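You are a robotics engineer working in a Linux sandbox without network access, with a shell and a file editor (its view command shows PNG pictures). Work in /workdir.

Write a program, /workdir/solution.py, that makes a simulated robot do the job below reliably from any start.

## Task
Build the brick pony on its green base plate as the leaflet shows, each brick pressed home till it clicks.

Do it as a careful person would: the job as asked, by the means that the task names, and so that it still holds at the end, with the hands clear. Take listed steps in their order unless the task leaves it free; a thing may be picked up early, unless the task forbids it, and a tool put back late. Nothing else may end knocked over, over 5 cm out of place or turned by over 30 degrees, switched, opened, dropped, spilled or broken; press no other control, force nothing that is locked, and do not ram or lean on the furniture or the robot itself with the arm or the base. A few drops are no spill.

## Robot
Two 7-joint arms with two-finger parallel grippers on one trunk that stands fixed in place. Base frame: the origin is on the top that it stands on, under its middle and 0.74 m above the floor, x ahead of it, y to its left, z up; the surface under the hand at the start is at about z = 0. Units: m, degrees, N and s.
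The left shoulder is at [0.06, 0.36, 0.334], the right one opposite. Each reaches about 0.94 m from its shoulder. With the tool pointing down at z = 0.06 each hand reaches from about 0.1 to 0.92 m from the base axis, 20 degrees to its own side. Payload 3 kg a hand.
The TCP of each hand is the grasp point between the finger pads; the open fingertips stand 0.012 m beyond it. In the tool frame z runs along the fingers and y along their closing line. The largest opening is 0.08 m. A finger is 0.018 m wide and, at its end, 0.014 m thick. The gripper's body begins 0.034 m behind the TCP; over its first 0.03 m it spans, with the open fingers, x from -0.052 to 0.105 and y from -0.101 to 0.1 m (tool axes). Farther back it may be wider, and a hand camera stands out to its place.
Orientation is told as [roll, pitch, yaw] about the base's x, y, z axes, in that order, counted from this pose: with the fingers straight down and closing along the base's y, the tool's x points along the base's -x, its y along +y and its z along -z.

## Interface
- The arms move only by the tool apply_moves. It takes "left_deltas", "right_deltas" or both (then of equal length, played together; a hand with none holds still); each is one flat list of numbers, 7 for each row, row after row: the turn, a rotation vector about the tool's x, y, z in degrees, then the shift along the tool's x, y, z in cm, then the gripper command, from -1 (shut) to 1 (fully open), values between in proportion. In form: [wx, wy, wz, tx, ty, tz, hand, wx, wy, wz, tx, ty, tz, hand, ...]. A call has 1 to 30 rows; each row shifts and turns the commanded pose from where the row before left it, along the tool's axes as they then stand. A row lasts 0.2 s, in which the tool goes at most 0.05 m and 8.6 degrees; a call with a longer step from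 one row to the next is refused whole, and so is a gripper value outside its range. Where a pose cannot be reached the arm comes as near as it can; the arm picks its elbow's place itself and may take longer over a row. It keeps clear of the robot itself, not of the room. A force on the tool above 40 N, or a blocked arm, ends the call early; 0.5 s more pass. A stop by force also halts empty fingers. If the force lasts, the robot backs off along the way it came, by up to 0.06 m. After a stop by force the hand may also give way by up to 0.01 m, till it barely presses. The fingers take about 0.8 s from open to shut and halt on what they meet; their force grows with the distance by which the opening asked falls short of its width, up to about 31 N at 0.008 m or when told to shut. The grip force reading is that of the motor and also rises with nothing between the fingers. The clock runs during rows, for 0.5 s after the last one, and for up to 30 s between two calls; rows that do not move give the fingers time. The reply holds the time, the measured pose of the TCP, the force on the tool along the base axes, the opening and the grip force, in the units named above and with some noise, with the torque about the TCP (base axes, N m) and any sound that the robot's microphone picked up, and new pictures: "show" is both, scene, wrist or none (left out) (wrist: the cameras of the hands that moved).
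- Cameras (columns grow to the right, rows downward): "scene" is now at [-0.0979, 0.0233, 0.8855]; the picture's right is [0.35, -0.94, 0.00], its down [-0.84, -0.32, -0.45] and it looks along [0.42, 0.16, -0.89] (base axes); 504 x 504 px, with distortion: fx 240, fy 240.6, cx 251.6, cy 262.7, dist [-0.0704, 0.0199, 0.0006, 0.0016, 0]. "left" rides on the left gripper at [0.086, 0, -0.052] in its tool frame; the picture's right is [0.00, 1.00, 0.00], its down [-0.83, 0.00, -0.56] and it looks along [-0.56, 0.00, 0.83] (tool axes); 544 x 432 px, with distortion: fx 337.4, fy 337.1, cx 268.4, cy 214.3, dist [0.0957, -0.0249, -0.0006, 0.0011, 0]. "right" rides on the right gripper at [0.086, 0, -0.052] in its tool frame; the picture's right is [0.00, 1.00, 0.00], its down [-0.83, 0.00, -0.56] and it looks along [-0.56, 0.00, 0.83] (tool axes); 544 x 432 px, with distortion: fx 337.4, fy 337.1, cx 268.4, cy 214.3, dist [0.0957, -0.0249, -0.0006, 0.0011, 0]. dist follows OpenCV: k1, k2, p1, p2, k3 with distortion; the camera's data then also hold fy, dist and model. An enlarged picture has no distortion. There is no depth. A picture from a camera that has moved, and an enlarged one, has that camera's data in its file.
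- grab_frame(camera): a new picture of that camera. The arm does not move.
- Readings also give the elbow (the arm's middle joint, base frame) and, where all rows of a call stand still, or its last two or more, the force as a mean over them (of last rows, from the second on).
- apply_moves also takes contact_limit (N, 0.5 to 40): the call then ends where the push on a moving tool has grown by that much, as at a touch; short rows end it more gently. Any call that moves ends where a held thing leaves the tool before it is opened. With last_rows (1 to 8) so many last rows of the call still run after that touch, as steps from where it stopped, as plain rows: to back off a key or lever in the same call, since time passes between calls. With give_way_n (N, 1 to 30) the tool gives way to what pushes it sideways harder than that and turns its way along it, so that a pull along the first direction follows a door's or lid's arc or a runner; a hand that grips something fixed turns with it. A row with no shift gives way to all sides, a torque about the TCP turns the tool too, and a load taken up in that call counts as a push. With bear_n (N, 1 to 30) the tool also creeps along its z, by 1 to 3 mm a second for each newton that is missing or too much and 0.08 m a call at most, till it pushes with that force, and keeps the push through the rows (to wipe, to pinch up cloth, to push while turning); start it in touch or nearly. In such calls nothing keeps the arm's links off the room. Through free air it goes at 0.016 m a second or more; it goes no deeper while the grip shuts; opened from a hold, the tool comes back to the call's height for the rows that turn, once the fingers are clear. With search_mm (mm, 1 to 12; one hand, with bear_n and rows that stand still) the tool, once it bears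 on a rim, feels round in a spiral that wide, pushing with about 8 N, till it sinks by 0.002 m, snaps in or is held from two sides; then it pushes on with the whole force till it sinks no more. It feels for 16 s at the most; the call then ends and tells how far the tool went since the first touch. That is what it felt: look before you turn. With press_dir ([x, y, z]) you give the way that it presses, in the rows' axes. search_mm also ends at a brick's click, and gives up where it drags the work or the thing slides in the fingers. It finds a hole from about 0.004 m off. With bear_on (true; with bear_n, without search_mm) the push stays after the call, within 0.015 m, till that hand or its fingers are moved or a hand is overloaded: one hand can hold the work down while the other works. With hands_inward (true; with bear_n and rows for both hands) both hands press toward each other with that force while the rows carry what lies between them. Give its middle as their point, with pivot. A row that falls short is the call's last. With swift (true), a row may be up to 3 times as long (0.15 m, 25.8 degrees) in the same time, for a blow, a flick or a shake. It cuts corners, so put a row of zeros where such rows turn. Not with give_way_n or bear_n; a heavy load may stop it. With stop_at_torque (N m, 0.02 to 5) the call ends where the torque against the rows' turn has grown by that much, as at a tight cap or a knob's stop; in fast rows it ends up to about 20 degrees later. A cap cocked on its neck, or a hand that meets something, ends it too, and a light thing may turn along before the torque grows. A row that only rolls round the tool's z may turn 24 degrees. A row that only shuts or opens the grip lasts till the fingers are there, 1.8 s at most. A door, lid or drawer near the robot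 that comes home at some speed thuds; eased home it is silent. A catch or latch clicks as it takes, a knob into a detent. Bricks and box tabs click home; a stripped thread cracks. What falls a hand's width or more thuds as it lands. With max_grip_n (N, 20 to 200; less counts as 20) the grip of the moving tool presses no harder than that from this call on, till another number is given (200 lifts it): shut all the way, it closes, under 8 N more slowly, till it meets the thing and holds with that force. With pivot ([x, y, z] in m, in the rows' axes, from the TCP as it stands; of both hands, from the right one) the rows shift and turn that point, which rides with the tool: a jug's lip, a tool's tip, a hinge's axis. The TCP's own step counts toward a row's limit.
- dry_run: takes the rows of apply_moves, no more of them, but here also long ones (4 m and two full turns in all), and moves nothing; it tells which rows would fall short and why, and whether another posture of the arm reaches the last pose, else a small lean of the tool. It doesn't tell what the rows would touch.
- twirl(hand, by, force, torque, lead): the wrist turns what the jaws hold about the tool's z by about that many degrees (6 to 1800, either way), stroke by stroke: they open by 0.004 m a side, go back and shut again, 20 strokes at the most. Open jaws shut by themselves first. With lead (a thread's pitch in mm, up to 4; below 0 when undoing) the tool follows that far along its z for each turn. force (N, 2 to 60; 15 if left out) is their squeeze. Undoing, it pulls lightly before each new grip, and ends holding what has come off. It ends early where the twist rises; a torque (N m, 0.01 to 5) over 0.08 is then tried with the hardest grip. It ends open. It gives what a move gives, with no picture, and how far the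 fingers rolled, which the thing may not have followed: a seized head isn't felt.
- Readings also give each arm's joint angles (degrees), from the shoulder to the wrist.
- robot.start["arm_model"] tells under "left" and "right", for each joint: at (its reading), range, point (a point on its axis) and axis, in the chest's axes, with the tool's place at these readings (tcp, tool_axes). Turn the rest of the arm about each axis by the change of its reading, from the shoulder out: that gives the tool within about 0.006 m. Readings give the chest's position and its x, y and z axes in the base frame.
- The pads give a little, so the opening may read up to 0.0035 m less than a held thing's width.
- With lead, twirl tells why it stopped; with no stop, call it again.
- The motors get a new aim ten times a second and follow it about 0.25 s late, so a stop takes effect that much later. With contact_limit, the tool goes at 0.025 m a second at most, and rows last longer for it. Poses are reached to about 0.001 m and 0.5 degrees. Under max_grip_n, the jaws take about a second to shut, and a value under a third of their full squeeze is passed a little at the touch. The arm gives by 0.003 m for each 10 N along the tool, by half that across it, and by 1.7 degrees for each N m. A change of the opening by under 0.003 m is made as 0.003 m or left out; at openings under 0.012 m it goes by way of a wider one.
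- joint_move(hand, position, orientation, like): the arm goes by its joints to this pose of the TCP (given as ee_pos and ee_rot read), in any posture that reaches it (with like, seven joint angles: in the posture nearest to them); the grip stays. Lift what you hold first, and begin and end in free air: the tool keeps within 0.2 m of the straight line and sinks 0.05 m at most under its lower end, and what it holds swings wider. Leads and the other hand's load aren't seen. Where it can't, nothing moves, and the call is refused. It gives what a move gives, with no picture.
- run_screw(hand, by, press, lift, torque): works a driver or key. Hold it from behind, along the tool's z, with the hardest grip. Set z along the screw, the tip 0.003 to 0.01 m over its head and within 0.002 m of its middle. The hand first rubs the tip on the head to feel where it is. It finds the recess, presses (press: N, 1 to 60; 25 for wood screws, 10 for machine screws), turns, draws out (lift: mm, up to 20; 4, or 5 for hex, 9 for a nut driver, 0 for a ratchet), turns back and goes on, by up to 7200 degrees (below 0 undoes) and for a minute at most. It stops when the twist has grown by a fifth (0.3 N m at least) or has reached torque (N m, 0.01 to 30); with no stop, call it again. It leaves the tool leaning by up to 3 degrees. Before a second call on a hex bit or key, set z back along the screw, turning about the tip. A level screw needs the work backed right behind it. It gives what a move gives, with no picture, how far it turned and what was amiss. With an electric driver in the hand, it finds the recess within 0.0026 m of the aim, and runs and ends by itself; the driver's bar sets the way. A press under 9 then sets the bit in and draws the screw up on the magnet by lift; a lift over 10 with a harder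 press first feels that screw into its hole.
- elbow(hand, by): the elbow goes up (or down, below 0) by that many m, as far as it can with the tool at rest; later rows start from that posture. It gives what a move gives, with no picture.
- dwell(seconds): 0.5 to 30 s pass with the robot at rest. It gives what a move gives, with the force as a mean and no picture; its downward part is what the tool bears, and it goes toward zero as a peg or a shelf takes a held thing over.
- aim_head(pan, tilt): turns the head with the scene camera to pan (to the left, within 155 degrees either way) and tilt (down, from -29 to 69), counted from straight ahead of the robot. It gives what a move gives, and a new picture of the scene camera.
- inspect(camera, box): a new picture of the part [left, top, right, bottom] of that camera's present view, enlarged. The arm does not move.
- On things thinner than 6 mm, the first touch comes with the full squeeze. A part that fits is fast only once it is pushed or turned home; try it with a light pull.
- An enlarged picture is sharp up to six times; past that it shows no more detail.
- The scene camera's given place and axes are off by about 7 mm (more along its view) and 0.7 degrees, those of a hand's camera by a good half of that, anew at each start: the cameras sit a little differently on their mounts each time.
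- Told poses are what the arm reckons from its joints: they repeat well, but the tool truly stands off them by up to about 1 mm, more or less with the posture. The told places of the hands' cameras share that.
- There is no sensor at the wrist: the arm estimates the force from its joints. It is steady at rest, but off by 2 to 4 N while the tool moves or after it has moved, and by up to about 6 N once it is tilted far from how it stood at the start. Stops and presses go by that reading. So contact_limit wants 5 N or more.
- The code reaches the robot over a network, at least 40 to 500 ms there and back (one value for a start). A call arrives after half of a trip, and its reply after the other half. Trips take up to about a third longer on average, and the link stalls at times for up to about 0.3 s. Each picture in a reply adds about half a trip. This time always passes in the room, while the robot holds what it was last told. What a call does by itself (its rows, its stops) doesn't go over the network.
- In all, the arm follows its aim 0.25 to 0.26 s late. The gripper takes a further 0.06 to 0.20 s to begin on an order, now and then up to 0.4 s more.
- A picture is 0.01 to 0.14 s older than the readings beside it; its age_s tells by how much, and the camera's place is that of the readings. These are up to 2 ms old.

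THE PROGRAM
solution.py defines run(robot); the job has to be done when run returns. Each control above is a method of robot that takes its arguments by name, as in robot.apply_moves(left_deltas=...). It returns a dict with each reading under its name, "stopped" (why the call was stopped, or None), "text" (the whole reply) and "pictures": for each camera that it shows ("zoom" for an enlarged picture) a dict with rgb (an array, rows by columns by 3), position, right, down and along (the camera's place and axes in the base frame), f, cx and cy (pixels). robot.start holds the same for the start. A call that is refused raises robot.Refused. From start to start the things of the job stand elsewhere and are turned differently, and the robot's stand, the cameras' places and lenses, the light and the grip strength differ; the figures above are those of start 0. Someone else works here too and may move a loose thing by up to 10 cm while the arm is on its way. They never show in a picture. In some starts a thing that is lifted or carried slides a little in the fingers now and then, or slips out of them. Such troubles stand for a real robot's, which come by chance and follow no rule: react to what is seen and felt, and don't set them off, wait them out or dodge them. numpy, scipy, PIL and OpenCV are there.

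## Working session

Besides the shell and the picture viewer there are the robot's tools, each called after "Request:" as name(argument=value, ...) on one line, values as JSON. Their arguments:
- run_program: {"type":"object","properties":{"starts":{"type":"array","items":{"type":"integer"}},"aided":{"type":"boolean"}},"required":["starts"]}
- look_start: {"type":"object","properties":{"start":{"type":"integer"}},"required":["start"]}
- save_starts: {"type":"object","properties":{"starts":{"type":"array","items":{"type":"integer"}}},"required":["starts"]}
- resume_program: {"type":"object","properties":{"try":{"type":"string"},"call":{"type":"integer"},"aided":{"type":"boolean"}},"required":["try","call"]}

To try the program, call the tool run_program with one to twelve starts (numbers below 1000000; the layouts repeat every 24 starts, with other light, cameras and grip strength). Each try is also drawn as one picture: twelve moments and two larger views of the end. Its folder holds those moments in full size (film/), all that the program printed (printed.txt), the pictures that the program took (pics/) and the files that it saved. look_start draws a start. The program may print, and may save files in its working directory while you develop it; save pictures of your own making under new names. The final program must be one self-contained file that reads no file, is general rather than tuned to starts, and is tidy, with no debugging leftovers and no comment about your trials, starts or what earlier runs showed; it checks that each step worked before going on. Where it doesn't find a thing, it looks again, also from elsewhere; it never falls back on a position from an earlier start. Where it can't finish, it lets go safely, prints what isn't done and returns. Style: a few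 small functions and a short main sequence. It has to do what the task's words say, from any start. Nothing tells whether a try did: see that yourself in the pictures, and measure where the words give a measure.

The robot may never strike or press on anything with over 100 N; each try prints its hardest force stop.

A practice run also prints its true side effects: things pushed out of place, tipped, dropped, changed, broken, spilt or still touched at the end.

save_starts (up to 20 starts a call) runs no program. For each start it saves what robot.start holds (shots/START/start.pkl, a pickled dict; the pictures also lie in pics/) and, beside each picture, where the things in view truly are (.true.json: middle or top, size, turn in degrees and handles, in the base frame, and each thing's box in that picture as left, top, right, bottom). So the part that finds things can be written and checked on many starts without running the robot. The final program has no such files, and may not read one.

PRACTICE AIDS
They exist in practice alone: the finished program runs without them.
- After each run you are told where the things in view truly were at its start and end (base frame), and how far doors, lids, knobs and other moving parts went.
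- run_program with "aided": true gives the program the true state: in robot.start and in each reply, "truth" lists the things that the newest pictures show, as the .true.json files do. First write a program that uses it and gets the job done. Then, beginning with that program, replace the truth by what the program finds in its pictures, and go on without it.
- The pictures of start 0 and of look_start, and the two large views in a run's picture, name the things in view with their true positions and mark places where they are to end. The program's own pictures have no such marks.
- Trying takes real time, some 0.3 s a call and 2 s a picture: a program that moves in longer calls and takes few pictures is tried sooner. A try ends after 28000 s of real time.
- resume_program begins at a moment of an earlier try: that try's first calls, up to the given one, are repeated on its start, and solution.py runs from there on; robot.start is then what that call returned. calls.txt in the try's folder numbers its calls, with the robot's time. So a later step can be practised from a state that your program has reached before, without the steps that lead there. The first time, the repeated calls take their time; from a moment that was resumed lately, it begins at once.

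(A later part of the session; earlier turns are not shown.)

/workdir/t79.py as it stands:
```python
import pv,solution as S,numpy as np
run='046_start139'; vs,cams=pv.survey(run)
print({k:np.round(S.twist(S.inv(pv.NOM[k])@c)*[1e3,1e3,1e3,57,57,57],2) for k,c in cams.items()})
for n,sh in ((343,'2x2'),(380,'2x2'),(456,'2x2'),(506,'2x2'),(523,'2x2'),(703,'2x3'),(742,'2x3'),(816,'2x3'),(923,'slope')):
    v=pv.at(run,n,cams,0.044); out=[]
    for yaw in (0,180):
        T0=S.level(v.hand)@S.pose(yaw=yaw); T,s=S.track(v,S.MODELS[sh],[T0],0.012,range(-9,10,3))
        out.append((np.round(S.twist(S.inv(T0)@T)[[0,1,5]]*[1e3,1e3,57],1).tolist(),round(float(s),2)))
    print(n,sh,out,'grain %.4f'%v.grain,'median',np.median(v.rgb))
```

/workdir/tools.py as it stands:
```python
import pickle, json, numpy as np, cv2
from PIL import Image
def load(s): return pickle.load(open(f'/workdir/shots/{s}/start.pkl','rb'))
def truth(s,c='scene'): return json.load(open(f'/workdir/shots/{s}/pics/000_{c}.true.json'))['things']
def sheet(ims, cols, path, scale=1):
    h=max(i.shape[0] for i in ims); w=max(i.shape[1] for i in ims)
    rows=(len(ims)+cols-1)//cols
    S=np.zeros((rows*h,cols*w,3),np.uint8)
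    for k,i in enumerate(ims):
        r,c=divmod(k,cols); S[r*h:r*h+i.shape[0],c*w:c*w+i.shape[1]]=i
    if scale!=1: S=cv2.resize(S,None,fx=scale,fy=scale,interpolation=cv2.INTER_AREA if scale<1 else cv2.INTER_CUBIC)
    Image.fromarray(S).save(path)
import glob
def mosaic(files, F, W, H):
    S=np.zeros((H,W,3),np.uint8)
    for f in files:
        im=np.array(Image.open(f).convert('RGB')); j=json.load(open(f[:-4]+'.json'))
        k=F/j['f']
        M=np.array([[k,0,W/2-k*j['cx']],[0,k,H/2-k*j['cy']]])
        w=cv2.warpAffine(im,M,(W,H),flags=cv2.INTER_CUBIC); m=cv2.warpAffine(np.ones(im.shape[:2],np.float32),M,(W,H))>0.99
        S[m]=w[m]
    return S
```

Request:
run_program(starts=[144,145,146,147,148,149,150,151,152,153,154,155])

```text
start 144: the program ran to its end; ended at 1449 s after 712 calls; force stops 0; side effects: none; picture: runs/048_start144/film.png
truly, at the start (base frame, m): green base plate middle [0.072, 0.21, 0.005], turned 1.0 degrees; orange round brick middle [0.4, 0.135, 0.012], turned -102.0 degrees; red round brick middle [0.465, 0.188, 0.012], turned -171.0 degrees; brown two-by-two brick middle [0.288, 0.391, 0.012], turned -32.0 degrees; white two-by-two brick middle [0.16, -0.012, 0.012], turned 124.0 degrees; white two-by-two brick middle [0.198, -0.201, 0.012], turned 48.0 degrees; white two-by-six brick middle [0.184, 0.078, 0.012], turned 80.0 degrees; white two-by-three brick middle [0.302, 0.279, 0.012], turned 128.0 degrees; blue two-by-two brick middle [0.26, 0.081, 0.012], turned -58.0 degrees; white two-by-two brick middle [0.464, 0.346, 0.012], turned -8.0 degrees; pink two-by-two sloped brick middle [0.3, 0.64, 0.012], turned 67.0 degrees; yellow two-by-two building tile middle [0.37, 0.027, 0.003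], turned -171.0 degrees; white two-by-two brick middle [0.374, 0.229, 0.012], turned 58.0 degrees; pink two-by-two sloped brick middle [0.424, 0.422, 0.012], turned -2.0 degrees; white one-by-two brick middle [0.373, 0.602, 0.012], turned -2.0 degrees; white two-by-two sloped brick middle [0.107, -0.072, 0.012], turned -44.0 degrees
truly, at the end (base frame, m): green base plate middle [0.262, 0.039, 0.005], turned 1.0 degrees; orange round brick middle [0.326, 0.008, 0.018], turned -89.0 degrees; red round brick middle [0.197, 0.071, 0.018], turned -179.0 degrees; white two-by-two brick middle [0.294, 0.04, 0.076], turned -179.0 degrees; white two-by-two brick middle [0.294, 0.04, 0.095], turned 1.0 degrees; white two-by-six brick middle [0.262, 0.039, 0.057], turned -179.0 degrees; white two-by-three brick middle [0.222, 0.039, 0.076], turned -179.0 degrees; blue two-by-two brick middle [0.262, 0.039, 0.076], turned 1.0 degrees; white two-by-two brick middle [0.294, 0.04, 0.037], turned 1.0 degrees; pink two-by-two sloped brick middle [0.278, 0.04, 0.133], turned -179.0 degrees; yellow two-by-two building tile middle [0.262, 0.039, 0.087], turned -179.0 degrees; white two-by-two brick middle [0.23, 0.039, 0.037], turned 1.0 degrees; white two-by-three brick middle [0.302, 0.04, 0.114], turned -179.0 degrees; pink two-by-two sloped brick middle [0.198, 0.039, 0.095], turned -179.0 degrees; white one-by-two brick middle [0.302, 0.04, 0.133], turned -89.0 degrees; white two-by-two sloped brick middle [0.326, 0.04, 0.134], turned 1.0 degrees

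start 145: the program ran to its end; ended at 1663 s after 740 calls; force stops 0; side effects: none; picture: runs/048_start145/film.png
truly, at the start (base frame, m): green base plate middle [0.304, 0.082, 0.005], turned 78.0 degrees; red round brick middle [0.427, -0.011, 0.012], turned -46.0 degrees; brown two-by-two brick middle [0.114, 0.131, 0.012], turned 125.0 degrees; brown two-by-two brick middle [0.367, 0.257, 0.012], turned 109.0 degrees; white two-by-two brick middle [0.226, -0.065, 0.012], turned -22.0 degrees; white two-by-two brick middle [0.392, -0.07, 0.012], turned -147.0 degrees; white two-by-six brick middle [0.188, -0.213, 0.012], turned 134.0 degrees; white two-by-three brick middle [0.176, 0.222, 0.012], turned -5.0 degrees; blue two-by-two brick middle [0.316, -0.091, 0.012], turned 92.0 degrees; white two-by-two brick middle [0.488, 0.474, 0.012], turned -16.0 degrees; pink two-by-two sloped brick middle [0.173, 0.293, 0.012], turned -25.0 degrees; yellow two-by-two building tile middle [0.422, -0.29, 0.003], turned 141.0 degrees; white two-by-two brick middle [0.284, 0.375, 0.012], turned -35.0 degrees; white two-by-three brick middle [0.497, 0.381, 0.012], turned -157.0 degrees; pink two-by-two sloped brick middle [0.404, 0.34, 0.012], turned 65.0 degrees; white one-by-two brick middle [0.236, 0.268, 0.012], turned 167.0 degrees
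truly, at the end (base frame, m): green base plate middle [0.293, 0.089, 0.005], turned 77.0 degrees; orange round brick middle [0.339, 0.144, 0.018], turned -13.0 degrees; red round brick middle [0.247, 0.034, 0.018], turned -103.0 degrees; brown two-by-two brick middle [0.3, 0.121, 0.018], turned 167.0 degrees; brown two-by-two brick middle [0.286, 0.058, 0.018], turned 77.0 degrees; white two-by-two brick middle [0.3, 0.121, 0.037], turned -13.0 degrees; white two-by-two brick middle [0.286, 0.058, 0.037], turned -103.0 degrees; white two-by-six brick middle [0.293, 0.089, 0.057], turned 77.0 degrees; white two-by-three brick middle [0.303, 0.129, 0.114], turned 77.0 degrees; blue two-by-two brick middle [0.293, 0.089, 0.076], turned -103.0 degrees; white two-by-two brick middle [0.301, 0.121, 0.076], turned -103.0 degrees; pink two-by-two sloped brick middle [0.297, 0.105, 0.134], turned -103.0 degrees; yellow two-by-two building tile middle [0.293, 0.089, 0.086], turned -103.0 degrees; white two-by-two brick middle [0.301, 0.121, 0.095], turned -103.0 degrees; white two-by-three brick middle [0.284, 0.05, 0.076], turned -103.0 degrees; pink two-by-two sloped brick middle [0.279, 0.027, 0.095], turned -103.0 degrees

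start 146: the program ran to its end; ended at 1338 s after 738 calls; force stops 0; side effects: none; picture: runs/048_start146/film.png
truly, at the start (base frame, m): green base plate middle [0.398, -0.106, 0.005], turned 16.0 degrees; orange round brick middle [0.474, 0.049, 0.012], turned -33.0 degrees; red round brick middle [0.254, -0.101, 0.012], turned 36.0 degrees; brown two-by-two brick middle [0.393, 0.116, 0.012], turned -36.0 degrees; brown two-by-two brick middle [0.367, 0.176, 0.012], turned -141.0 degrees; white two-by-two brick middle [0.196, -0.255, 0.012], turned 126.0 degrees; white two-by-two brick middle [0.432, -0.228, 0.012], turned -46.0 degrees; white two-by-six brick middle [0.24, -0.173, 0.012], turned -169.0 degrees; white two-by-three brick middle [0.334, 0.315, 0.012], turned 14.0 degrees; blue two-by-two brick middle [0.177, 0.004, 0.012], turned -60.0 degrees; white two-by-two brick middle [0.467, 0.23, 0.012], turned 40.0 degrees; pink two-by-two sloped brick middle [0.203, 0.186, 0.012], turned -48.0 degrees; yellow two-by-two building tile middle [0.415, -0.341, 0.003], turned -144.0 degrees; white two-by-two brick middle [0.06, 0.138, 0.012], turned 53.0 degrees; white two-by-three brick middle [0.295, 0.1, 0.012], turned -23.0 degrees; pink two-by-two sloped brick middle [0.299, 0.221, 0.012], turned 113.0 degrees
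truly, at the end (base frame, m): green base plate middle [0.404, -0.106, 0.005], turned 18.0 degrees; orange round brick middle [0.475, -0.117, 0.018], turned -72.0 degrees; red round brick middle [0.333, -0.096, 0.018], turned 18.0 degrees; brown two-by-two brick middle [0.374, -0.117, 0.018], turned 18.0 degrees; brown two-by-two brick middle [0.434, -0.096, 0.018], turned -162.0 degrees; white two-by-two brick middle [0.434, -0.096, 0.076], turned -72.0 degrees; white two-by-two brick middle [0.374, -0.116, 0.037], turned -72.0 degrees; white two-by-six brick middle [0.404, -0.106, 0.057], turned -162.0 degrees; white two-by-three brick middle [0.442, -0.093, 0.114], turned 18.0 degrees; blue two-by-two brick middle [0.404, -0.106, 0.076], turned -72.0 degrees; white two-by-two brick middle [0.434, -0.096, 0.037], turned -72.0 degrees; pink two-by-two sloped brick middle [0.419, -0.101, 0.134], turned -162.0 degrees; yellow two-by-two building tile middle [0.404, -0.106, 0.086], turned -72.0 degrees; white two-by-two brick middle [0.434, -0.096, 0.095], turned -162.0 degrees; white two-by-three brick middle [0.366, -0.119, 0.076], turned 18.0 degrees; pink two-by-two sloped brick middle [0.343, -0.126, 0.095], turned -161.0 degrees

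start 147: the program ran to its end; ended at 1394 s after 711 calls; force stops 0; side effects: none; picture: runs/048_start147/film.png
truly, at the start (base frame, m): green base plate middle [0.408, -0.104, 0.005], turned -5.0 degrees; orange round brick middle [0.391, 0.379, 0.012], turned 69.0 degrees; red round brick middle [0.136, 0.048, 0.012], turned 61.0 degrees; brown two-by-two brick middle [0.347, 0.488, 0.012], turned -114.0 degrees; brown two-by-two brick middle [0.372, 0.059, 0.012], turned 12.0 degrees; white two-by-two brick middle [0.014, -0.151, 0.012], turned -3.0 degrees; white two-by-two brick middle [0.128, -0.147, 0.012], turned 71.0 degrees; white two-by-six brick middle [0.228, 0.061, 0.012], turned 169.0 degrees; white two-by-three brick middle [0.105, 0.187, 0.012], turned -11.0 degrees; blue two-by-two brick middle [0.275, -0.021, 0.012], turned 101.0 degrees; white two-by-two brick middle [0.464, 0.206, 0.012], turned 132.0 degrees; yellow two-by-two building tile middle [0.267, -0.075, 0.003], turned 64.0 degrees; white two-by-two brick middle [0.219, 0.338, 0.012], turned 13.0 degrees; white two-by-three brick middle [0.323, 0.433, 0.012], turned 0.0 degrees; pink two-by-two sloped brick middle [0.475, 0.36, 0.012], turned -17.0 degrees; white one-by-two brick middle [0.379, 0.233, 0.012], turned 78.0 degrees
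truly, at the end (base frame, m): green base plate middle [0.405, -0.102, 0.005], turned -3.0 degrees; orange round brick middle [0.343, -0.066, 0.018], turned -3.0 degrees; red round brick middle [0.467, -0.137, 0.018], turned 177.0 degrees; brown two-by-two brick middle [0.373, -0.1, 0.018], turned -3.0 degrees; white two-by-two brick middle [0.373, -0.1, 0.037], turned -93.0 degrees; white two-by-six brick middle [0.405, -0.102, 0.057], turned 177.0 degrees; white two-by-three brick middle [0.445, -0.104, 0.076], turned -3.0 degrees; pink two-by-two sloped brick middle [0.469, -0.105, 0.095], turned -3.0 degrees; white one-by-two brick middle [0.365, -0.099, 0.133], turned 87.0 degrees; white two-by-two sloped brick middle [0.341, -0.098, 0.133], turned 177.0 degrees; pink two-by-two building plate middle [0.373, -0.1, 0.146], turned -93.0 degrees; white round brick middle [0.365, -0.107, 0.159], turned 111.0 degrees; white round brick middle [0.365, -0.091, 0.159], turned -44.0 degrees

start 148: the program ran to its end; ended at 1637 s after 782 calls; force stops 0; side effects: none; picture: runs/048_start148/film.png
truly, at the start (base frame, m): green base plate middle [0.297, -0.187, 0.005], turned -78.0 degrees; orange round brick middle [0.45, 0.111, 0.012], turned -92.0 degrees; red round brick middle [0.241, -0.06, 0.012], turned 167.0 degrees; brown two-by-two brick middle [0.181, 0.086, 0.012], turned 165.0 degrees; brown two-by-two brick middle [0.241, 0.307, 0.012], turned 29.0 degrees; white two-by-two brick middle [0.307, -0.449, 0.012], turned 81.0 degrees; white two-by-two brick middle [0.175, -0.361, 0.012], turned 124.0 degrees; white two-by-three brick middle [0.304, -0.04, 0.012], turned -142.0 degrees; blue two-by-two brick middle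 [0.282, -0.546, 0.012], turned -161.0 degrees; white two-by-two brick middle [0.361, 0.313, 0.012], turned -112.0 degrees; pink two-by-two sloped brick middle [0.308, -0.322, 0.012], turned -6.0 degrees; yellow two-by-two building tile middle [0.438, -0.158, 0.003], turned -172.0 degrees; white two-by-two brick middle [0.455, -0.036, 0.012], turned -59.0 degrees; white two-by-three brick middle [0.355, 0.048, 0.012], turned -171.0 degrees; pink two-by-two sloped brick middle [0.07, -0.131, 0.012], turned 112.0 degrees; white one-by-two brick middle [0.387, 0.128, 0.012], turned 25.0 degrees
truly, at the end (base frame, m): green base plate middle [0.307, -0.194, 0.005], turned -78.0 degrees; orange round brick middle [0.325, -0.124, 0.018], turned -78.0 degrees; red round brick middle [0.288, -0.263, 0.018], turned -168.0 degrees; brown two-by-two brick middle [0.313, -0.225, 0.018], turned -168.0 degrees; brown two-by-two brick middle [0.3, -0.162, 0.018], turned 102.0 degrees; white two-by-two brick middle [0.3, -0.162, 0.076], turned 102.0 degrees; white two-by-two brick middle [0.3, -0.162, 0.095], turned -78.0 degrees; white two-by-six brick middle [0.307, -0.194, 0.057], turned 102.0 degrees; white two-by-three brick middle [0.299, -0.155, 0.114], turned -78.0 degrees; blue two-by-two brick middle [0.307, -0.194, 0.076], turned -79.0 degrees; white two-by-two brick middle [0.3, -0.162, 0.037], turned -168.0 degrees; pink two-by-two sloped brick middle [0.304, -0.178, 0.133], turned -78.0 degrees; yellow two-by-two building tile middle [0.307, -0.194, 0.086], turned 101.0 degrees; white two-by-two brick middle [0.313, -0.225, 0.037], turned -168.0 degrees; white two-by-three brick middle [0.315, -0.233, 0.076], turned 102.0 degrees; pink two-by-two sloped brick middle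 [0.32, -0.256, 0.095], turned -78.0 degrees

start 149: the program ran to its end; ended at 1544 s after 812 calls; force stops 0; side effects: none; picture: runs/048_start149/film.png
truly, at the start (base frame, m): green base plate middle [0.255, -0.028, 0.005], turned -63.0 degrees; orange round brick middle [0.476, 0.098, 0.012], turned -18.0 degrees; red round brick middle [0.366, 0.474, 0.012], turned -21.0 degrees; brown two-by-two brick middle [0.232, 0.178, 0.012], turned 45.0 degrees; brown two-by-two brick middle [0.441, 0.269, 0.012], turned 78.0 degrees; white two-by-two brick middle [0.405, -0.277, 0.012], turned 114.0 degrees; white two-by-two brick middle [0.308, -0.25, 0.012], turned 22.0 degrees; white two-by-six brick middle [0.251, -0.356, 0.012], turned 92.0 degrees; white two-by-three brick middle [0.369, 0.039, 0.012], turned 82.0 degrees; blue two-by-two brick middle [0.424, -0.207, 0.012], turned -58.0 degrees; white two-by-two brick middle [0.456, 0.004, 0.012], turned 174.0 degrees; pink two-by-two sloped brick middle [0.222, -0.264, 0.012], turned 22.0 degrees; yellow two-by-two building tile middle [0.337, -0.47, 0.003], turned 147.0 degrees; white two-by-two brick middle [0.496, 0.378, 0.012], turned -72.0 degrees; pink two-by-two sloped brick middle [0.085, -0.025, 0.012], turned -83.0 degrees; white one-by-two brick middle [0.403, 0.131, 0.012], turned -138.0 degrees
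truly, at the end (base frame, m): green base plate middle [0.253, -0.035, 0.005], turned -63.0 degrees; orange round brick middle [0.252, 0.037, 0.018], turned -63.0 degrees; red round brick middle [0.254, -0.106, 0.018], turned -153.0 degrees; brown two-by-two brick middle [0.239, -0.006, 0.018], turned 27.0 degrees; brown two-by-two brick middle [0.268, -0.063, 0.018], turned 27.0 degrees; white two-by-two brick middle [0.268, -0.063, 0.037], turned -153.0 degrees; white two-by-two brick middle [0.239, -0.006, 0.095], turned 28.0 degrees; white two-by-six brick middle [0.254, -0.035, 0.057], turned 117.0 degrees; white two-by-three brick middle [0.272, -0.07, 0.076], turned 117.0 degrees; blue two-by-two brick middle [0.254, -0.035, 0.076], turned -63.0 degrees; white two-by-two brick middle [0.239, -0.006, 0.037], turned -63.0 degrees; pink two-by-two sloped brick middle [0.283, -0.091, 0.095], turned -62.0 degrees; yellow two-by-two building tile middle [0.254, -0.035, 0.086], turned 117.0 degrees; white two-by-two brick middle [0.239, -0.006, 0.076], turned -153.0 degrees; white two-by-three brick middle [0.235, 0.001, 0.114], turned -63.0 degrees; pink two-by-two sloped brick middle [0.247, -0.02, 0.133], turned -63.0 degrees
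Perhaps not done: a joint was pressed again but was not heard to click

start 150: the program ran to its end; ended at 1754 s after 893 calls; force stops 0; side effects: none; picture: runs/048_start150/film.png
truly, at the start (base frame, m): green base plate middle [0.306, 0.141, 0.005], turned -92.0 degrees; orange round brick middle [0.235, 0.329, 0.012], turned -8.0 degrees; brown two-by-two brick middle [0.432, 0.059, 0.012], turned 96.0 degrees; white two-by-two brick middle [0.198, -0.285, 0.012], turned 116.0 degrees; white two-by-two brick middle [0.31, -0.266, 0.012], turned -163.0 degrees; white two-by-six brick middle [0.399, -0.185, 0.012], turned 23.0 degrees; white two-by-three brick middle [0.326, 0.415, 0.012], turned 34.0 degrees; blue two-by-two brick middle [0.263, -0.194, 0.012], turned -10.0 degrees; white two-by-two brick middle [0.214, 0.383, 0.012], turned -88.0 degrees; pink two-by-two sloped brick middle [0.283, -0.013, 0.012], turned 71.0 degrees; yellow two-by-two building tile middle [0.33, -0.101, 0.003], turned 82.0 degrees; white two-by-two brick middle [0.079, 0.14, 0.012], turned -115.0 degrees; white two-by-three brick middle [0.409, 0.144, 0.012], turned 77.0 degrees; pink two-by-two sloped brick middle [0.192, 0.153, 0.012], turned -130.0 degrees; white one-by-two brick middle [0.424, 0.4, 0.012], turned 79.0 degrees; white two-by-two sloped brick middle [0.161, -0.188, 0.012], turned -37.0 degrees
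truly, at the end (base frame, m): green base plate middle [0.308, 0.144, 0.005], turned -93.0 degrees; red round brick middle [0.273, 0.082, 0.018], turned 87.0 degrees; brown two-by-two brick middle [0.31, 0.176, 0.018], turned 177.0 degrees; brown two-by-two brick middle [0.307, 0.112, 0.018], turned -3.0 degrees; white two-by-two brick middle [0.31, 0.176, 0.076], turned -3.0 degrees; white two-by-two brick middle [0.307, 0.112, 0.037], turned 177.0 degrees; white two-by-six brick middle [0.308, 0.144, 0.057], turned 87.0 degrees; white two-by-three brick middle [0.31, 0.184, 0.114], turned -93.0 degrees; blue two-by-two brick middle [0.308, 0.144, 0.076], turned -3.0 degrees; white two-by-two brick middle [0.31, 0.176, 0.095], turned -93.0 degrees; pink two-by-two sloped brick middle [0.309, 0.161, 0.134], turned -93.0 degrees; yellow two-by-two building tile middle [0.308, 0.144, 0.087], turned 87.0 degrees; white two-by-two brick middle [0.31, 0.176, 0.037], turned 177.0 degrees; white two-by-three brick middle [0.306, 0.104, 0.076], turned 87.0 degrees; pink two-by-two sloped brick middle [0.305, 0.08, 0.095], turned -93.0 degrees; white one-by-two brick middle [0.31, 0.185, 0.133], turned 177.0 degrees

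start 151: the program ran to its end; ended at 1853 s after 874 calls; force stops 0; side effects: none; picture: runs/048_start151/film.png
truly, at the start (base frame, m): green base plate middle [0.331, -0.252, 0.005], turned -96.0 degrees; orange round brick middle [0.436, 0.125, 0.012], turned -107.0 degrees; red round brick middle [0.094, -0.008, 0.012], turned -12.0 degrees; brown two-by-two brick middle [0.151, 0.154, 0.012], turned 57.0 degrees; brown two-by-two brick middle [0.321, 0.185, 0.012], turned -8.0 degrees; white two-by-two brick middle [0.043, -0.218, 0.012], turned 162.0 degrees; white two-by-six brick middle [0.197, -0.275, 0.012], turned 179.0 degrees; white two-by-three brick middle [0.218, 0.305, 0.012], turned 136.0 degrees; blue two-by-two brick middle [0.174, -0.364, 0.012], turned -93.0 degrees; white two-by-two brick middle [0.384, 0.081, 0.012], turned -175.0 degrees; pink two-by-two sloped brick middle [0.15, -0.091, 0.012], turned -5.0 degrees; yellow two-by-two building tile middle [0.189, -0.209, 0.003], turned 106.0 degrees; white two-by-two brick middle [0.374, 0.019, 0.012], turned 123.0 degrees; white two-by-three brick middle [0.216, -0.132, 0.012], turned -1.0 degrees; pink two-by-two sloped brick middle [0.419, -0.103, 0.012], turned -22.0 degrees; white one-by-two brick middle [0.282, 0.082, 0.012], turned 78.0 degrees
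truly, at the end (base frame, m): green base plate middle [0.372, -0.128, 0.005], turned -94.0 degrees; orange round brick middle [0.409, -0.067, 0.018], turned -94.0 degrees; red round brick middle [0.336, -0.19, 0.018], turned -94.0 degrees; brown two-by-two brick middle [0.375, -0.096, 0.018], turned -4.0 degrees; brown two-by-two brick middle [0.37, -0.16, 0.018], turned -94.0 degrees; white two-by-two brick middle [0.375, -0.096, 0.095], turned 176.0 degrees; white two-by-two brick middle [0.375, -0.096, 0.076], turned 176.0 degrees; white two-by-six brick middle [0.373, -0.128, 0.057], turned -94.0 degrees; white two-by-three brick middle [0.376, -0.088, 0.114], turned 86.0 degrees; blue two-by-two brick middle [0.373, -0.128, 0.076], turned -4.0 degrees; white two-by-two brick middle [0.375, -0.096, 0.037], turned 176.0 degrees; pink two-by-two sloped brick middle [0.374, -0.112, 0.134], turned -94.0 degrees; yellow two-by-two building tile middle [0.373, -0.128, 0.086], turned 86.0 degrees; white two-by-two brick middle [0.37, -0.16, 0.037], turned 86.0 degrees; white two-by-three brick middle [0.37, -0.168, 0.076], turned 86.0 degrees; pink two-by-two sloped brick middle [0.369, -0.192, 0.095], turned -94.0 degrees

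start 152: the program ran to its end; ended at 1755 s after 823 calls; force stops 0; side effects: none; picture: runs/048_start152/film.png
truly, at the start (base frame, m): green base plate middle [0.377, 0.176, 0.005], turned -6.0 degrees; orange round brick middle [0.219, 0.359, 0.012], turned -14.0 degrees; red round brick middle [0.457, 0.319, 0.012], turned 100.0 degrees; brown two-by-two brick middle [0.232, 0.289, 0.012], turned -81.0 degrees; brown two-by-two brick middle [0.332, 0.504, 0.012], turned 162.0 degrees; white two-by-two brick middle [0.239, 0.122, 0.012], turned -50.0 degrees; white two-by-two brick middle [0.431, 0.043, 0.012], turned -26.0 degrees; white two-by-six brick middle [0.273, -0.092, 0.012], turned -110.0 degrees; white two-by-three brick middle [0.284, 0.595, 0.012], turned -48.0 degrees; blue two-by-two brick middle [0.112, -0.237, 0.012], turned -7.0 degrees; white two-by-two brick middle [0.174, 0.26, 0.012], turned -124.0 degrees; pink two-by-two sloped brick middle [0.388, 0.451, 0.012], turned -85.0 degrees; yellow two-by-two building tile middle [0.154, 0.097, 0.003], turned -39.0 degrees; white two-by-three brick middle [0.35, 0.075, 0.012], turned 179.0 degrees; pink two-by-two sloped brick middle [0.319, 0.316, 0.012], turned 36.0 degrees; white one-by-two brick middle [0.316, 0.262, 0.012], turned -172.0 degrees
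truly, at the end (base frame, m): green base plate middle [0.379, 0.179, 0.005], turned -6.0 degrees; orange round brick middle [0.318, 0.217, 0.018], turned 174.0 degrees; red round brick middle [0.439, 0.14, 0.018], turned 84.0 degrees; brown two-by-two brick middle [0.347, 0.182, 0.018], turned -6.0 degrees; brown two-by-two brick middle [0.41, 0.175, 0.018], turned 84.0 degrees; white two-by-two brick middle [0.347, 0.182, 0.037], turned -96.0 degrees; white two-by-two brick middle [0.41, 0.175, 0.037], turned -6.0 degrees; white two-by-six brick middle [0.379, 0.179, 0.057], turned 174.0 degrees; white two-by-three brick middle [0.418, 0.175, 0.076], turned 174.0 degrees; blue two-by-two brick middle [0.379, 0.179, 0.076], turned -6.0 degrees; white two-by-two brick middle [0.347, 0.182, 0.095], turned 174.0 degrees; pink two-by-two sloped brick middle [0.442, 0.172, 0.095], turned -5.0 degrees; yellow two-by-two building tile middle [0.379, 0.179, 0.087], turned -6.0 degrees; white two-by-two brick middle [0.347, 0.182, 0.076], turned -6.0 degrees; white two-by-three brick middle [0.339, 0.183, 0.114], turned 174.0 degrees; pink two-by-two sloped brick middle [0.363, 0.18, 0.133], turned -6.0 degrees

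start 153: the program ran to its end; ended at 1284 s after 651 calls; force stops 0; side effects: none; picture: runs/048_start153/film.png
truly, at the start (base frame, m): green base plate middle [0.303, -0.113, 0.005], turned -180.0 degrees; orange round brick middle [0.437, -0.08, 0.012], turned 155.0 degrees; red round brick middle [0.461, 0.188, 0.012], turned -93.0 degrees; brown two-by-two brick middle [0.191, 0.07, 0.012], turned -124.0 degrees; brown two-by-two brick middle [0.262, 0.108, 0.012], turned -150.0 degrees; white two-by-two brick middle [0.08, -0.107, 0.012], turned 59.0 degrees; white two-by-two brick middle [0.294, -0.257, 0.012], turned -123.0 degrees; white two-by-six brick middle [0.353, -0.478, 0.012], turned -1.0 degrees; white two-by-three brick middle [0.108, -0.039, 0.012], turned 16.0 degrees; blue two-by-two brick middle [0.438, -0.243, 0.012], turned 152.0 degrees; white two-by-two brick middle [0.479, -0.143, 0.012], turned 24.0 degrees; pink two-by-two sloped brick middle [0.218, 0.224, 0.012], turned -153.0 degrees; yellow two-by-two building tile middle [0.226, -0.231, 0.003], turned 37.0 degrees; white two-by-two brick middle [0.395, 0.178, 0.012], turned -110.0 degrees; white two-by-three brick middle [0.331, 0.036, 0.012], turned 72.0 degrees; pink two-by-two sloped brick middle [0.131, 0.16, 0.012], turned 143.0 degrees
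truly, at the end (base frame, m): green base plate middle [0.303, -0.115, 0.005], turned -179.0 degrees; orange round brick middle [0.368, -0.145, 0.018], turned -179.0 degrees; red round brick middle [0.238, -0.084, 0.018], turned -89.0 degrees; brown two-by-two brick middle [0.271, -0.116, 0.018], turned -179.0 degrees; white two-by-two brick middle [0.335, -0.114, 0.095], turned -89.0 degrees; white two-by-two brick middle [0.335, -0.114, 0.076], turned -89.0 degrees; white two-by-six brick middle [0.303, -0.115, 0.057], turned 1.0 degrees; white two-by-three brick middle [0.343, -0.114, 0.114], turned -179.0 degrees; blue two-by-two brick middle [0.303, -0.115, 0.076], turned -179.0 degrees; white two-by-two brick middle [0.271, -0.116, 0.037], turned 1.0 degrees; pink two-by-two sloped brick middle [0.319, -0.114, 0.133], turned -178.0 degrees; yellow two-by-two building tile middle [0.303, -0.115, 0.086], turned 1.0 degrees; white two-by-three brick middle [0.263, -0.116, 0.076], turned 1.0 degrees; pink two-by-two sloped brick middle [0.239, -0.116, 0.095], turned -179.0 degrees; white two-by-two sloped brick middle [0.367, -0.113, 0.133], turned 2.0 degrees; pink two-by-two building plate middle [0.335, -0.114, 0.146], turned 92.0 degrees

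start 154: the program ran to its end; ended at 1340 s after 710 calls; force stops 1, the hardest at 40 N; side effects: none; picture: runs/048_start154/film.png
truly, at the start (base frame, m): green base plate middle [0.396, -0.26, 0.005], turned 55.0 degrees; orange round brick middle [0.251, 0.272, 0.012], turned -93.0 degrees; red round brick middle [0.273, -0.043, 0.012], turned -13.0 degrees; brown two-by-two brick middle [0.387, 0.004, 0.012], turned 23.0 degrees; brown two-by-two brick middle [0.44, 0.242, 0.012], turned 51.0 degrees; white two-by-two brick middle [0.135, 0.057, 0.012], turned 78.0 degrees; white two-by-six brick middle [0.232, 0.017, 0.012], turned 170.0 degrees; white two-by-three brick middle [0.326, 0.213, 0.012], turned 26.0 degrees; blue two-by-two brick middle [0.312, -0.12, 0.012], turned -24.0 degrees; white two-by-two brick middle [0.392, 0.407, 0.012], turned 142.0 degrees; pink two-by-two sloped brick middle [0.319, 0.088, 0.012], turned 175.0 degrees; yellow two-by-two building tile middle [0.2, 0.125, 0.003], turned 21.0 degrees; white two-by-two brick middle [0.195, 0.191, 0.012], turned -36.0 degrees; white two-by-three brick middle [0.322, 0.337, 0.012], turned -78.0 degrees; pink two-by-two sloped brick middle [0.48, 0.143, 0.012], turned 51.0 degrees; white one-by-two brick middle [0.252, 0.388, 0.012], turned 111.0 degrees
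truly, at the end (base frame, m): green base plate middle [0.408, -0.157, 0.005], turned 55.0 degrees; orange round brick middle [0.471, -0.123, 0.018], turned 145.0 degrees; red round brick middle [0.345, -0.191, 0.018], turned -35.0 degrees; brown two-by-two brick middle [0.389, -0.183, 0.018], turned 55.0 degrees; brown two-by-two brick middle [0.426, -0.13, 0.018], turned 55.0 degrees; white two-by-two brick middle [0.426, -0.13, 0.076], turned -35.0 degrees; white two-by-two brick middle [0.426, -0.13, 0.095], turned -125.0 degrees; white two-by-six brick middle [0.408, -0.157, 0.057], turned -125.0 degrees; white two-by-three brick middle [0.385, -0.189, 0.076], turned 55.0 degrees; blue two-by-two brick middle [0.408, -0.157, 0.076], turned 55.0 degrees; white two-by-two brick middle [0.426, -0.13, 0.037], turned 55.0 degrees; pink two-by-two sloped brick middle [0.417, -0.144, 0.133], turned -125.0 degrees; yellow two-by-two building tile middle [0.408, -0.157, 0.086], turned -35.0 degrees; white two-by-two brick middle [0.389, -0.183, 0.037], turned -125.0 degrees; white two-by-three brick middle [0.431, -0.124, 0.114], turned -125.0 degrees; pink two-by-two sloped brick middle [0.371, -0.209, 0.095], turned -125.0 degrees

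start 155: the program ran to its end; ended at 1554 s after 737 calls; force stops 3, the hardest at 40 N; side effects: none; picture: runs/048_start155/film.png
truly, at the start (base frame, m): green base plate middle [0.188, 0.164, 0.005], turned 22.0 degrees; orange round brick middle [0.271, -0.103, 0.012], turned 169.0 degrees; red round brick middle [0.492, 0.255, 0.012], turned 77.0 degrees; brown two-by-two brick middle [0.344, 0.183, 0.012], turned 90.0 degrees; brown two-by-two brick middle [0.356, 0.092, 0.012], turned -172.0 degrees; white two-by-two brick middle [0.207, -0.448, 0.012], turned -92.0 degrees; white two-by-two brick middle [0.218, -0.184, 0.012], turned 116.0 degrees; white two-by-six brick middle [0.422, -0.409, 0.012], turned -11.0 degrees; white two-by-three brick middle [0.412, 0.019, 0.012], turned 59.0 degrees; blue two-by-two brick middle [0.347, -0.285, 0.012], turned -122.0 degrees; white two-by-two brick middle [0.329, 0.359, 0.012], turned -57.0 degrees; pink two-by-two sloped brick middle [0.248, 0.451, 0.012], turned -38.0 degrees; yellow two-by-two building tile middle [0.22, -0.258, 0.003], turned 53.0 degrees; white two-by-two brick middle [0.214, 0.351, 0.012], turned 134.0 degrees; white two-by-three brick middle [0.11, -0.04, 0.012], turned 84.0 degrees; pink two-by-two sloped brick middle [0.476, 0.48, 0.012], turned -155.0 degrees
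truly, at the end (base frame, m): green base plate middle [0.258, 0.032, 0.005], turned 21.0 degrees; orange round brick middle [0.329, 0.025, 0.018], turned -159.0 degrees; red round brick middle [0.187, 0.039, 0.018], turned 111.0 degrees; brown two-by-two brick middle [0.288, 0.043, 0.018], turned 111.0 degrees; brown two-by-two brick middle [0.228, 0.02, 0.018], turned -159.0 degrees; white two-by-two brick middle [0.288, 0.043, 0.076], turned -69.0 degrees; white two-by-two brick middle [0.228, 0.021, 0.037], turned 111.0 degrees; white two-by-six brick middle [0.258, 0.032, 0.057], turned 21.0 degrees; white two-by-three brick middle [0.22, 0.018, 0.076], turned 21.0 degrees; blue two-by-two brick middle [0.258, 0.032, 0.076], turned -69.0 degrees; white two-by-two brick middle [0.288, 0.043, 0.037], turned -159.0 degrees; pink two-by-two sloped brick middle [0.273, 0.038, 0.133], turned -159.0 degrees; yellow two-by-two building tile middle [0.258, 0.032, 0.086], turned 21.0 degrees; white two-by-two brick middle [0.288, 0.043, 0.095], turned 111.0 degrees; white two-by-three brick middle [0.295, 0.046, 0.114], turned 21.0 degrees; pink two-by-two sloped brick middle [0.198, 0.009, 0.095], turned -159.0 degrees
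```

```bash
cd /workdir && cmp solution.py runs/048_start155/solution.py && echo same && cat t78.py && cat ends.py && python ends.py 048
```

```text
same
import glob,json,numpy as np,cv2,pv,solution as S
from PIL import Image
from tools import sheet
ims=[]
for s in range(132,144):
    fs=sorted(glob.glob(f'runs/046_start{s}/pics/*.png'),key=lambda f:int(f.split('/')[-1].split('_')[0]))
    groups=[[]]
    for f in fs:
        if f.endswith('zoom.png'): groups.append([])
        elif not f.endswith('scene.png'): groups[-1].append(f)
    groups[-1]=groups[-1][:-1]; ev=[]
    for gi,g in enumerate(groups[1:]):
        H=[S.camera_of(json.load(open(f[:-4]+'.json')))@S.inv(pv.NOM[pv.side(f)]) for f in g]
        stray=[abs((h@S.pose((0.025,0,-0.2)))[2,3])<0.002 and h[2,2]<0.99 for h in H]
        for i in range(1,len(g)):
            if stray[i] and not any(stray[max(0,i-2):i]):
                ev.append(g[i].split('/')[-1][:-4])
                for f in (g[i-1],g[i]):
                    im=np.array(Image.open(f).convert('RGB')); im=np.clip(im*(120/np.median(im)),0,255).astype(np.uint8); cv2.putText(im,f'{s} '+f.split('/')[-1][:-4],(5,40),0,1.4,(255,255,0),3); ims.append(im)
    print(s,ev)
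sheet(ims,6,'v/show.png',0.45)
"""python ends.py NNN : the last hand picture of each start of a run"""
import sys,glob,numpy as np,cv2
from PIL import Image
from tools import sheet
ims=[]
for d in sorted(glob.glob(f'runs/{sys.argv[1]}_start*'),key=lambda d:int(d.split('start')[1])):
    f=max([f for f in glob.glob(d+'/pics/*.png') if f.endswith(('left.png','right.png'))],key=lambda f:int(f.split('/')[-1].split('_')[0]))
    im=np.array(Image.open(f).convert('RGB')); im=np.clip(im*(130/np.median(im)),0,255).astype(np.uint8); cv2.putText(im,d.split('start')[1],(5,30),0,1,(255,255,0),2); ims.append(im)
sheet(ims,4,'v/show.png',0.72)
```

View /workdir/v/show.png

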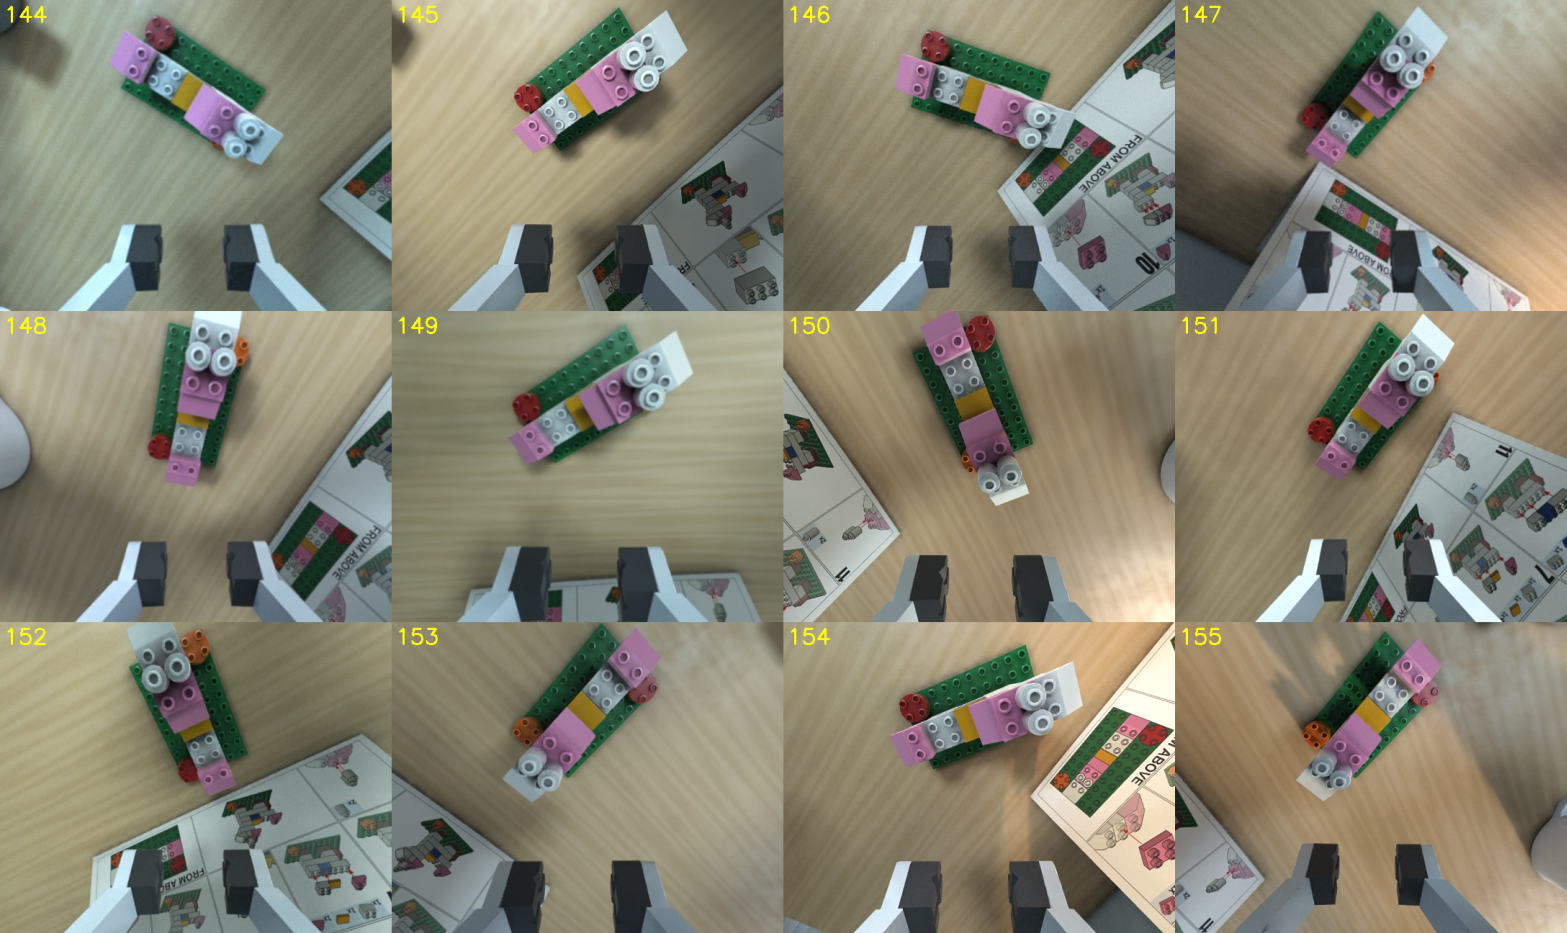

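```bash
cd /workdir && export OMP_NUM_THREADS=1 && sed -e 's/range(132,144)/range(144,156)/; s/046_start/048_start/' t78.py > t79.py && python t79.py; for s in 149 154 155; do echo == $s; ls runs/048_start$s; cat runs/048_start$s/printed.txt | head; grep -n -i -E "stop" runs/048_start$s/calls.txt | grep -v -i "contact" | cut -c1-260 | head -20; done
```

```text
144 ['101_right']
145 []
146 ['452_right']
147 []
148 []
149 ['215_right', '695_right']
150 ['610_left', '687_left', '707_left']
151 ['415_right', '739_right', '764_right']
152 ['115_left', '143_left', '822_left', '849_left']
153 ['310_left']
154 ['594_right']
155 ['221_right', '624_right']
== 149
calls.txt
film
film.png
pics
printed.txt
solution.py
Perhaps not done: a joint was pressed again but was not heard to click
== 154
calls.txt
film
film.png
pics
printed.txt
solution.py
== 155
calls.txt
film
film.png
pics
printed.txt
solution.py
```

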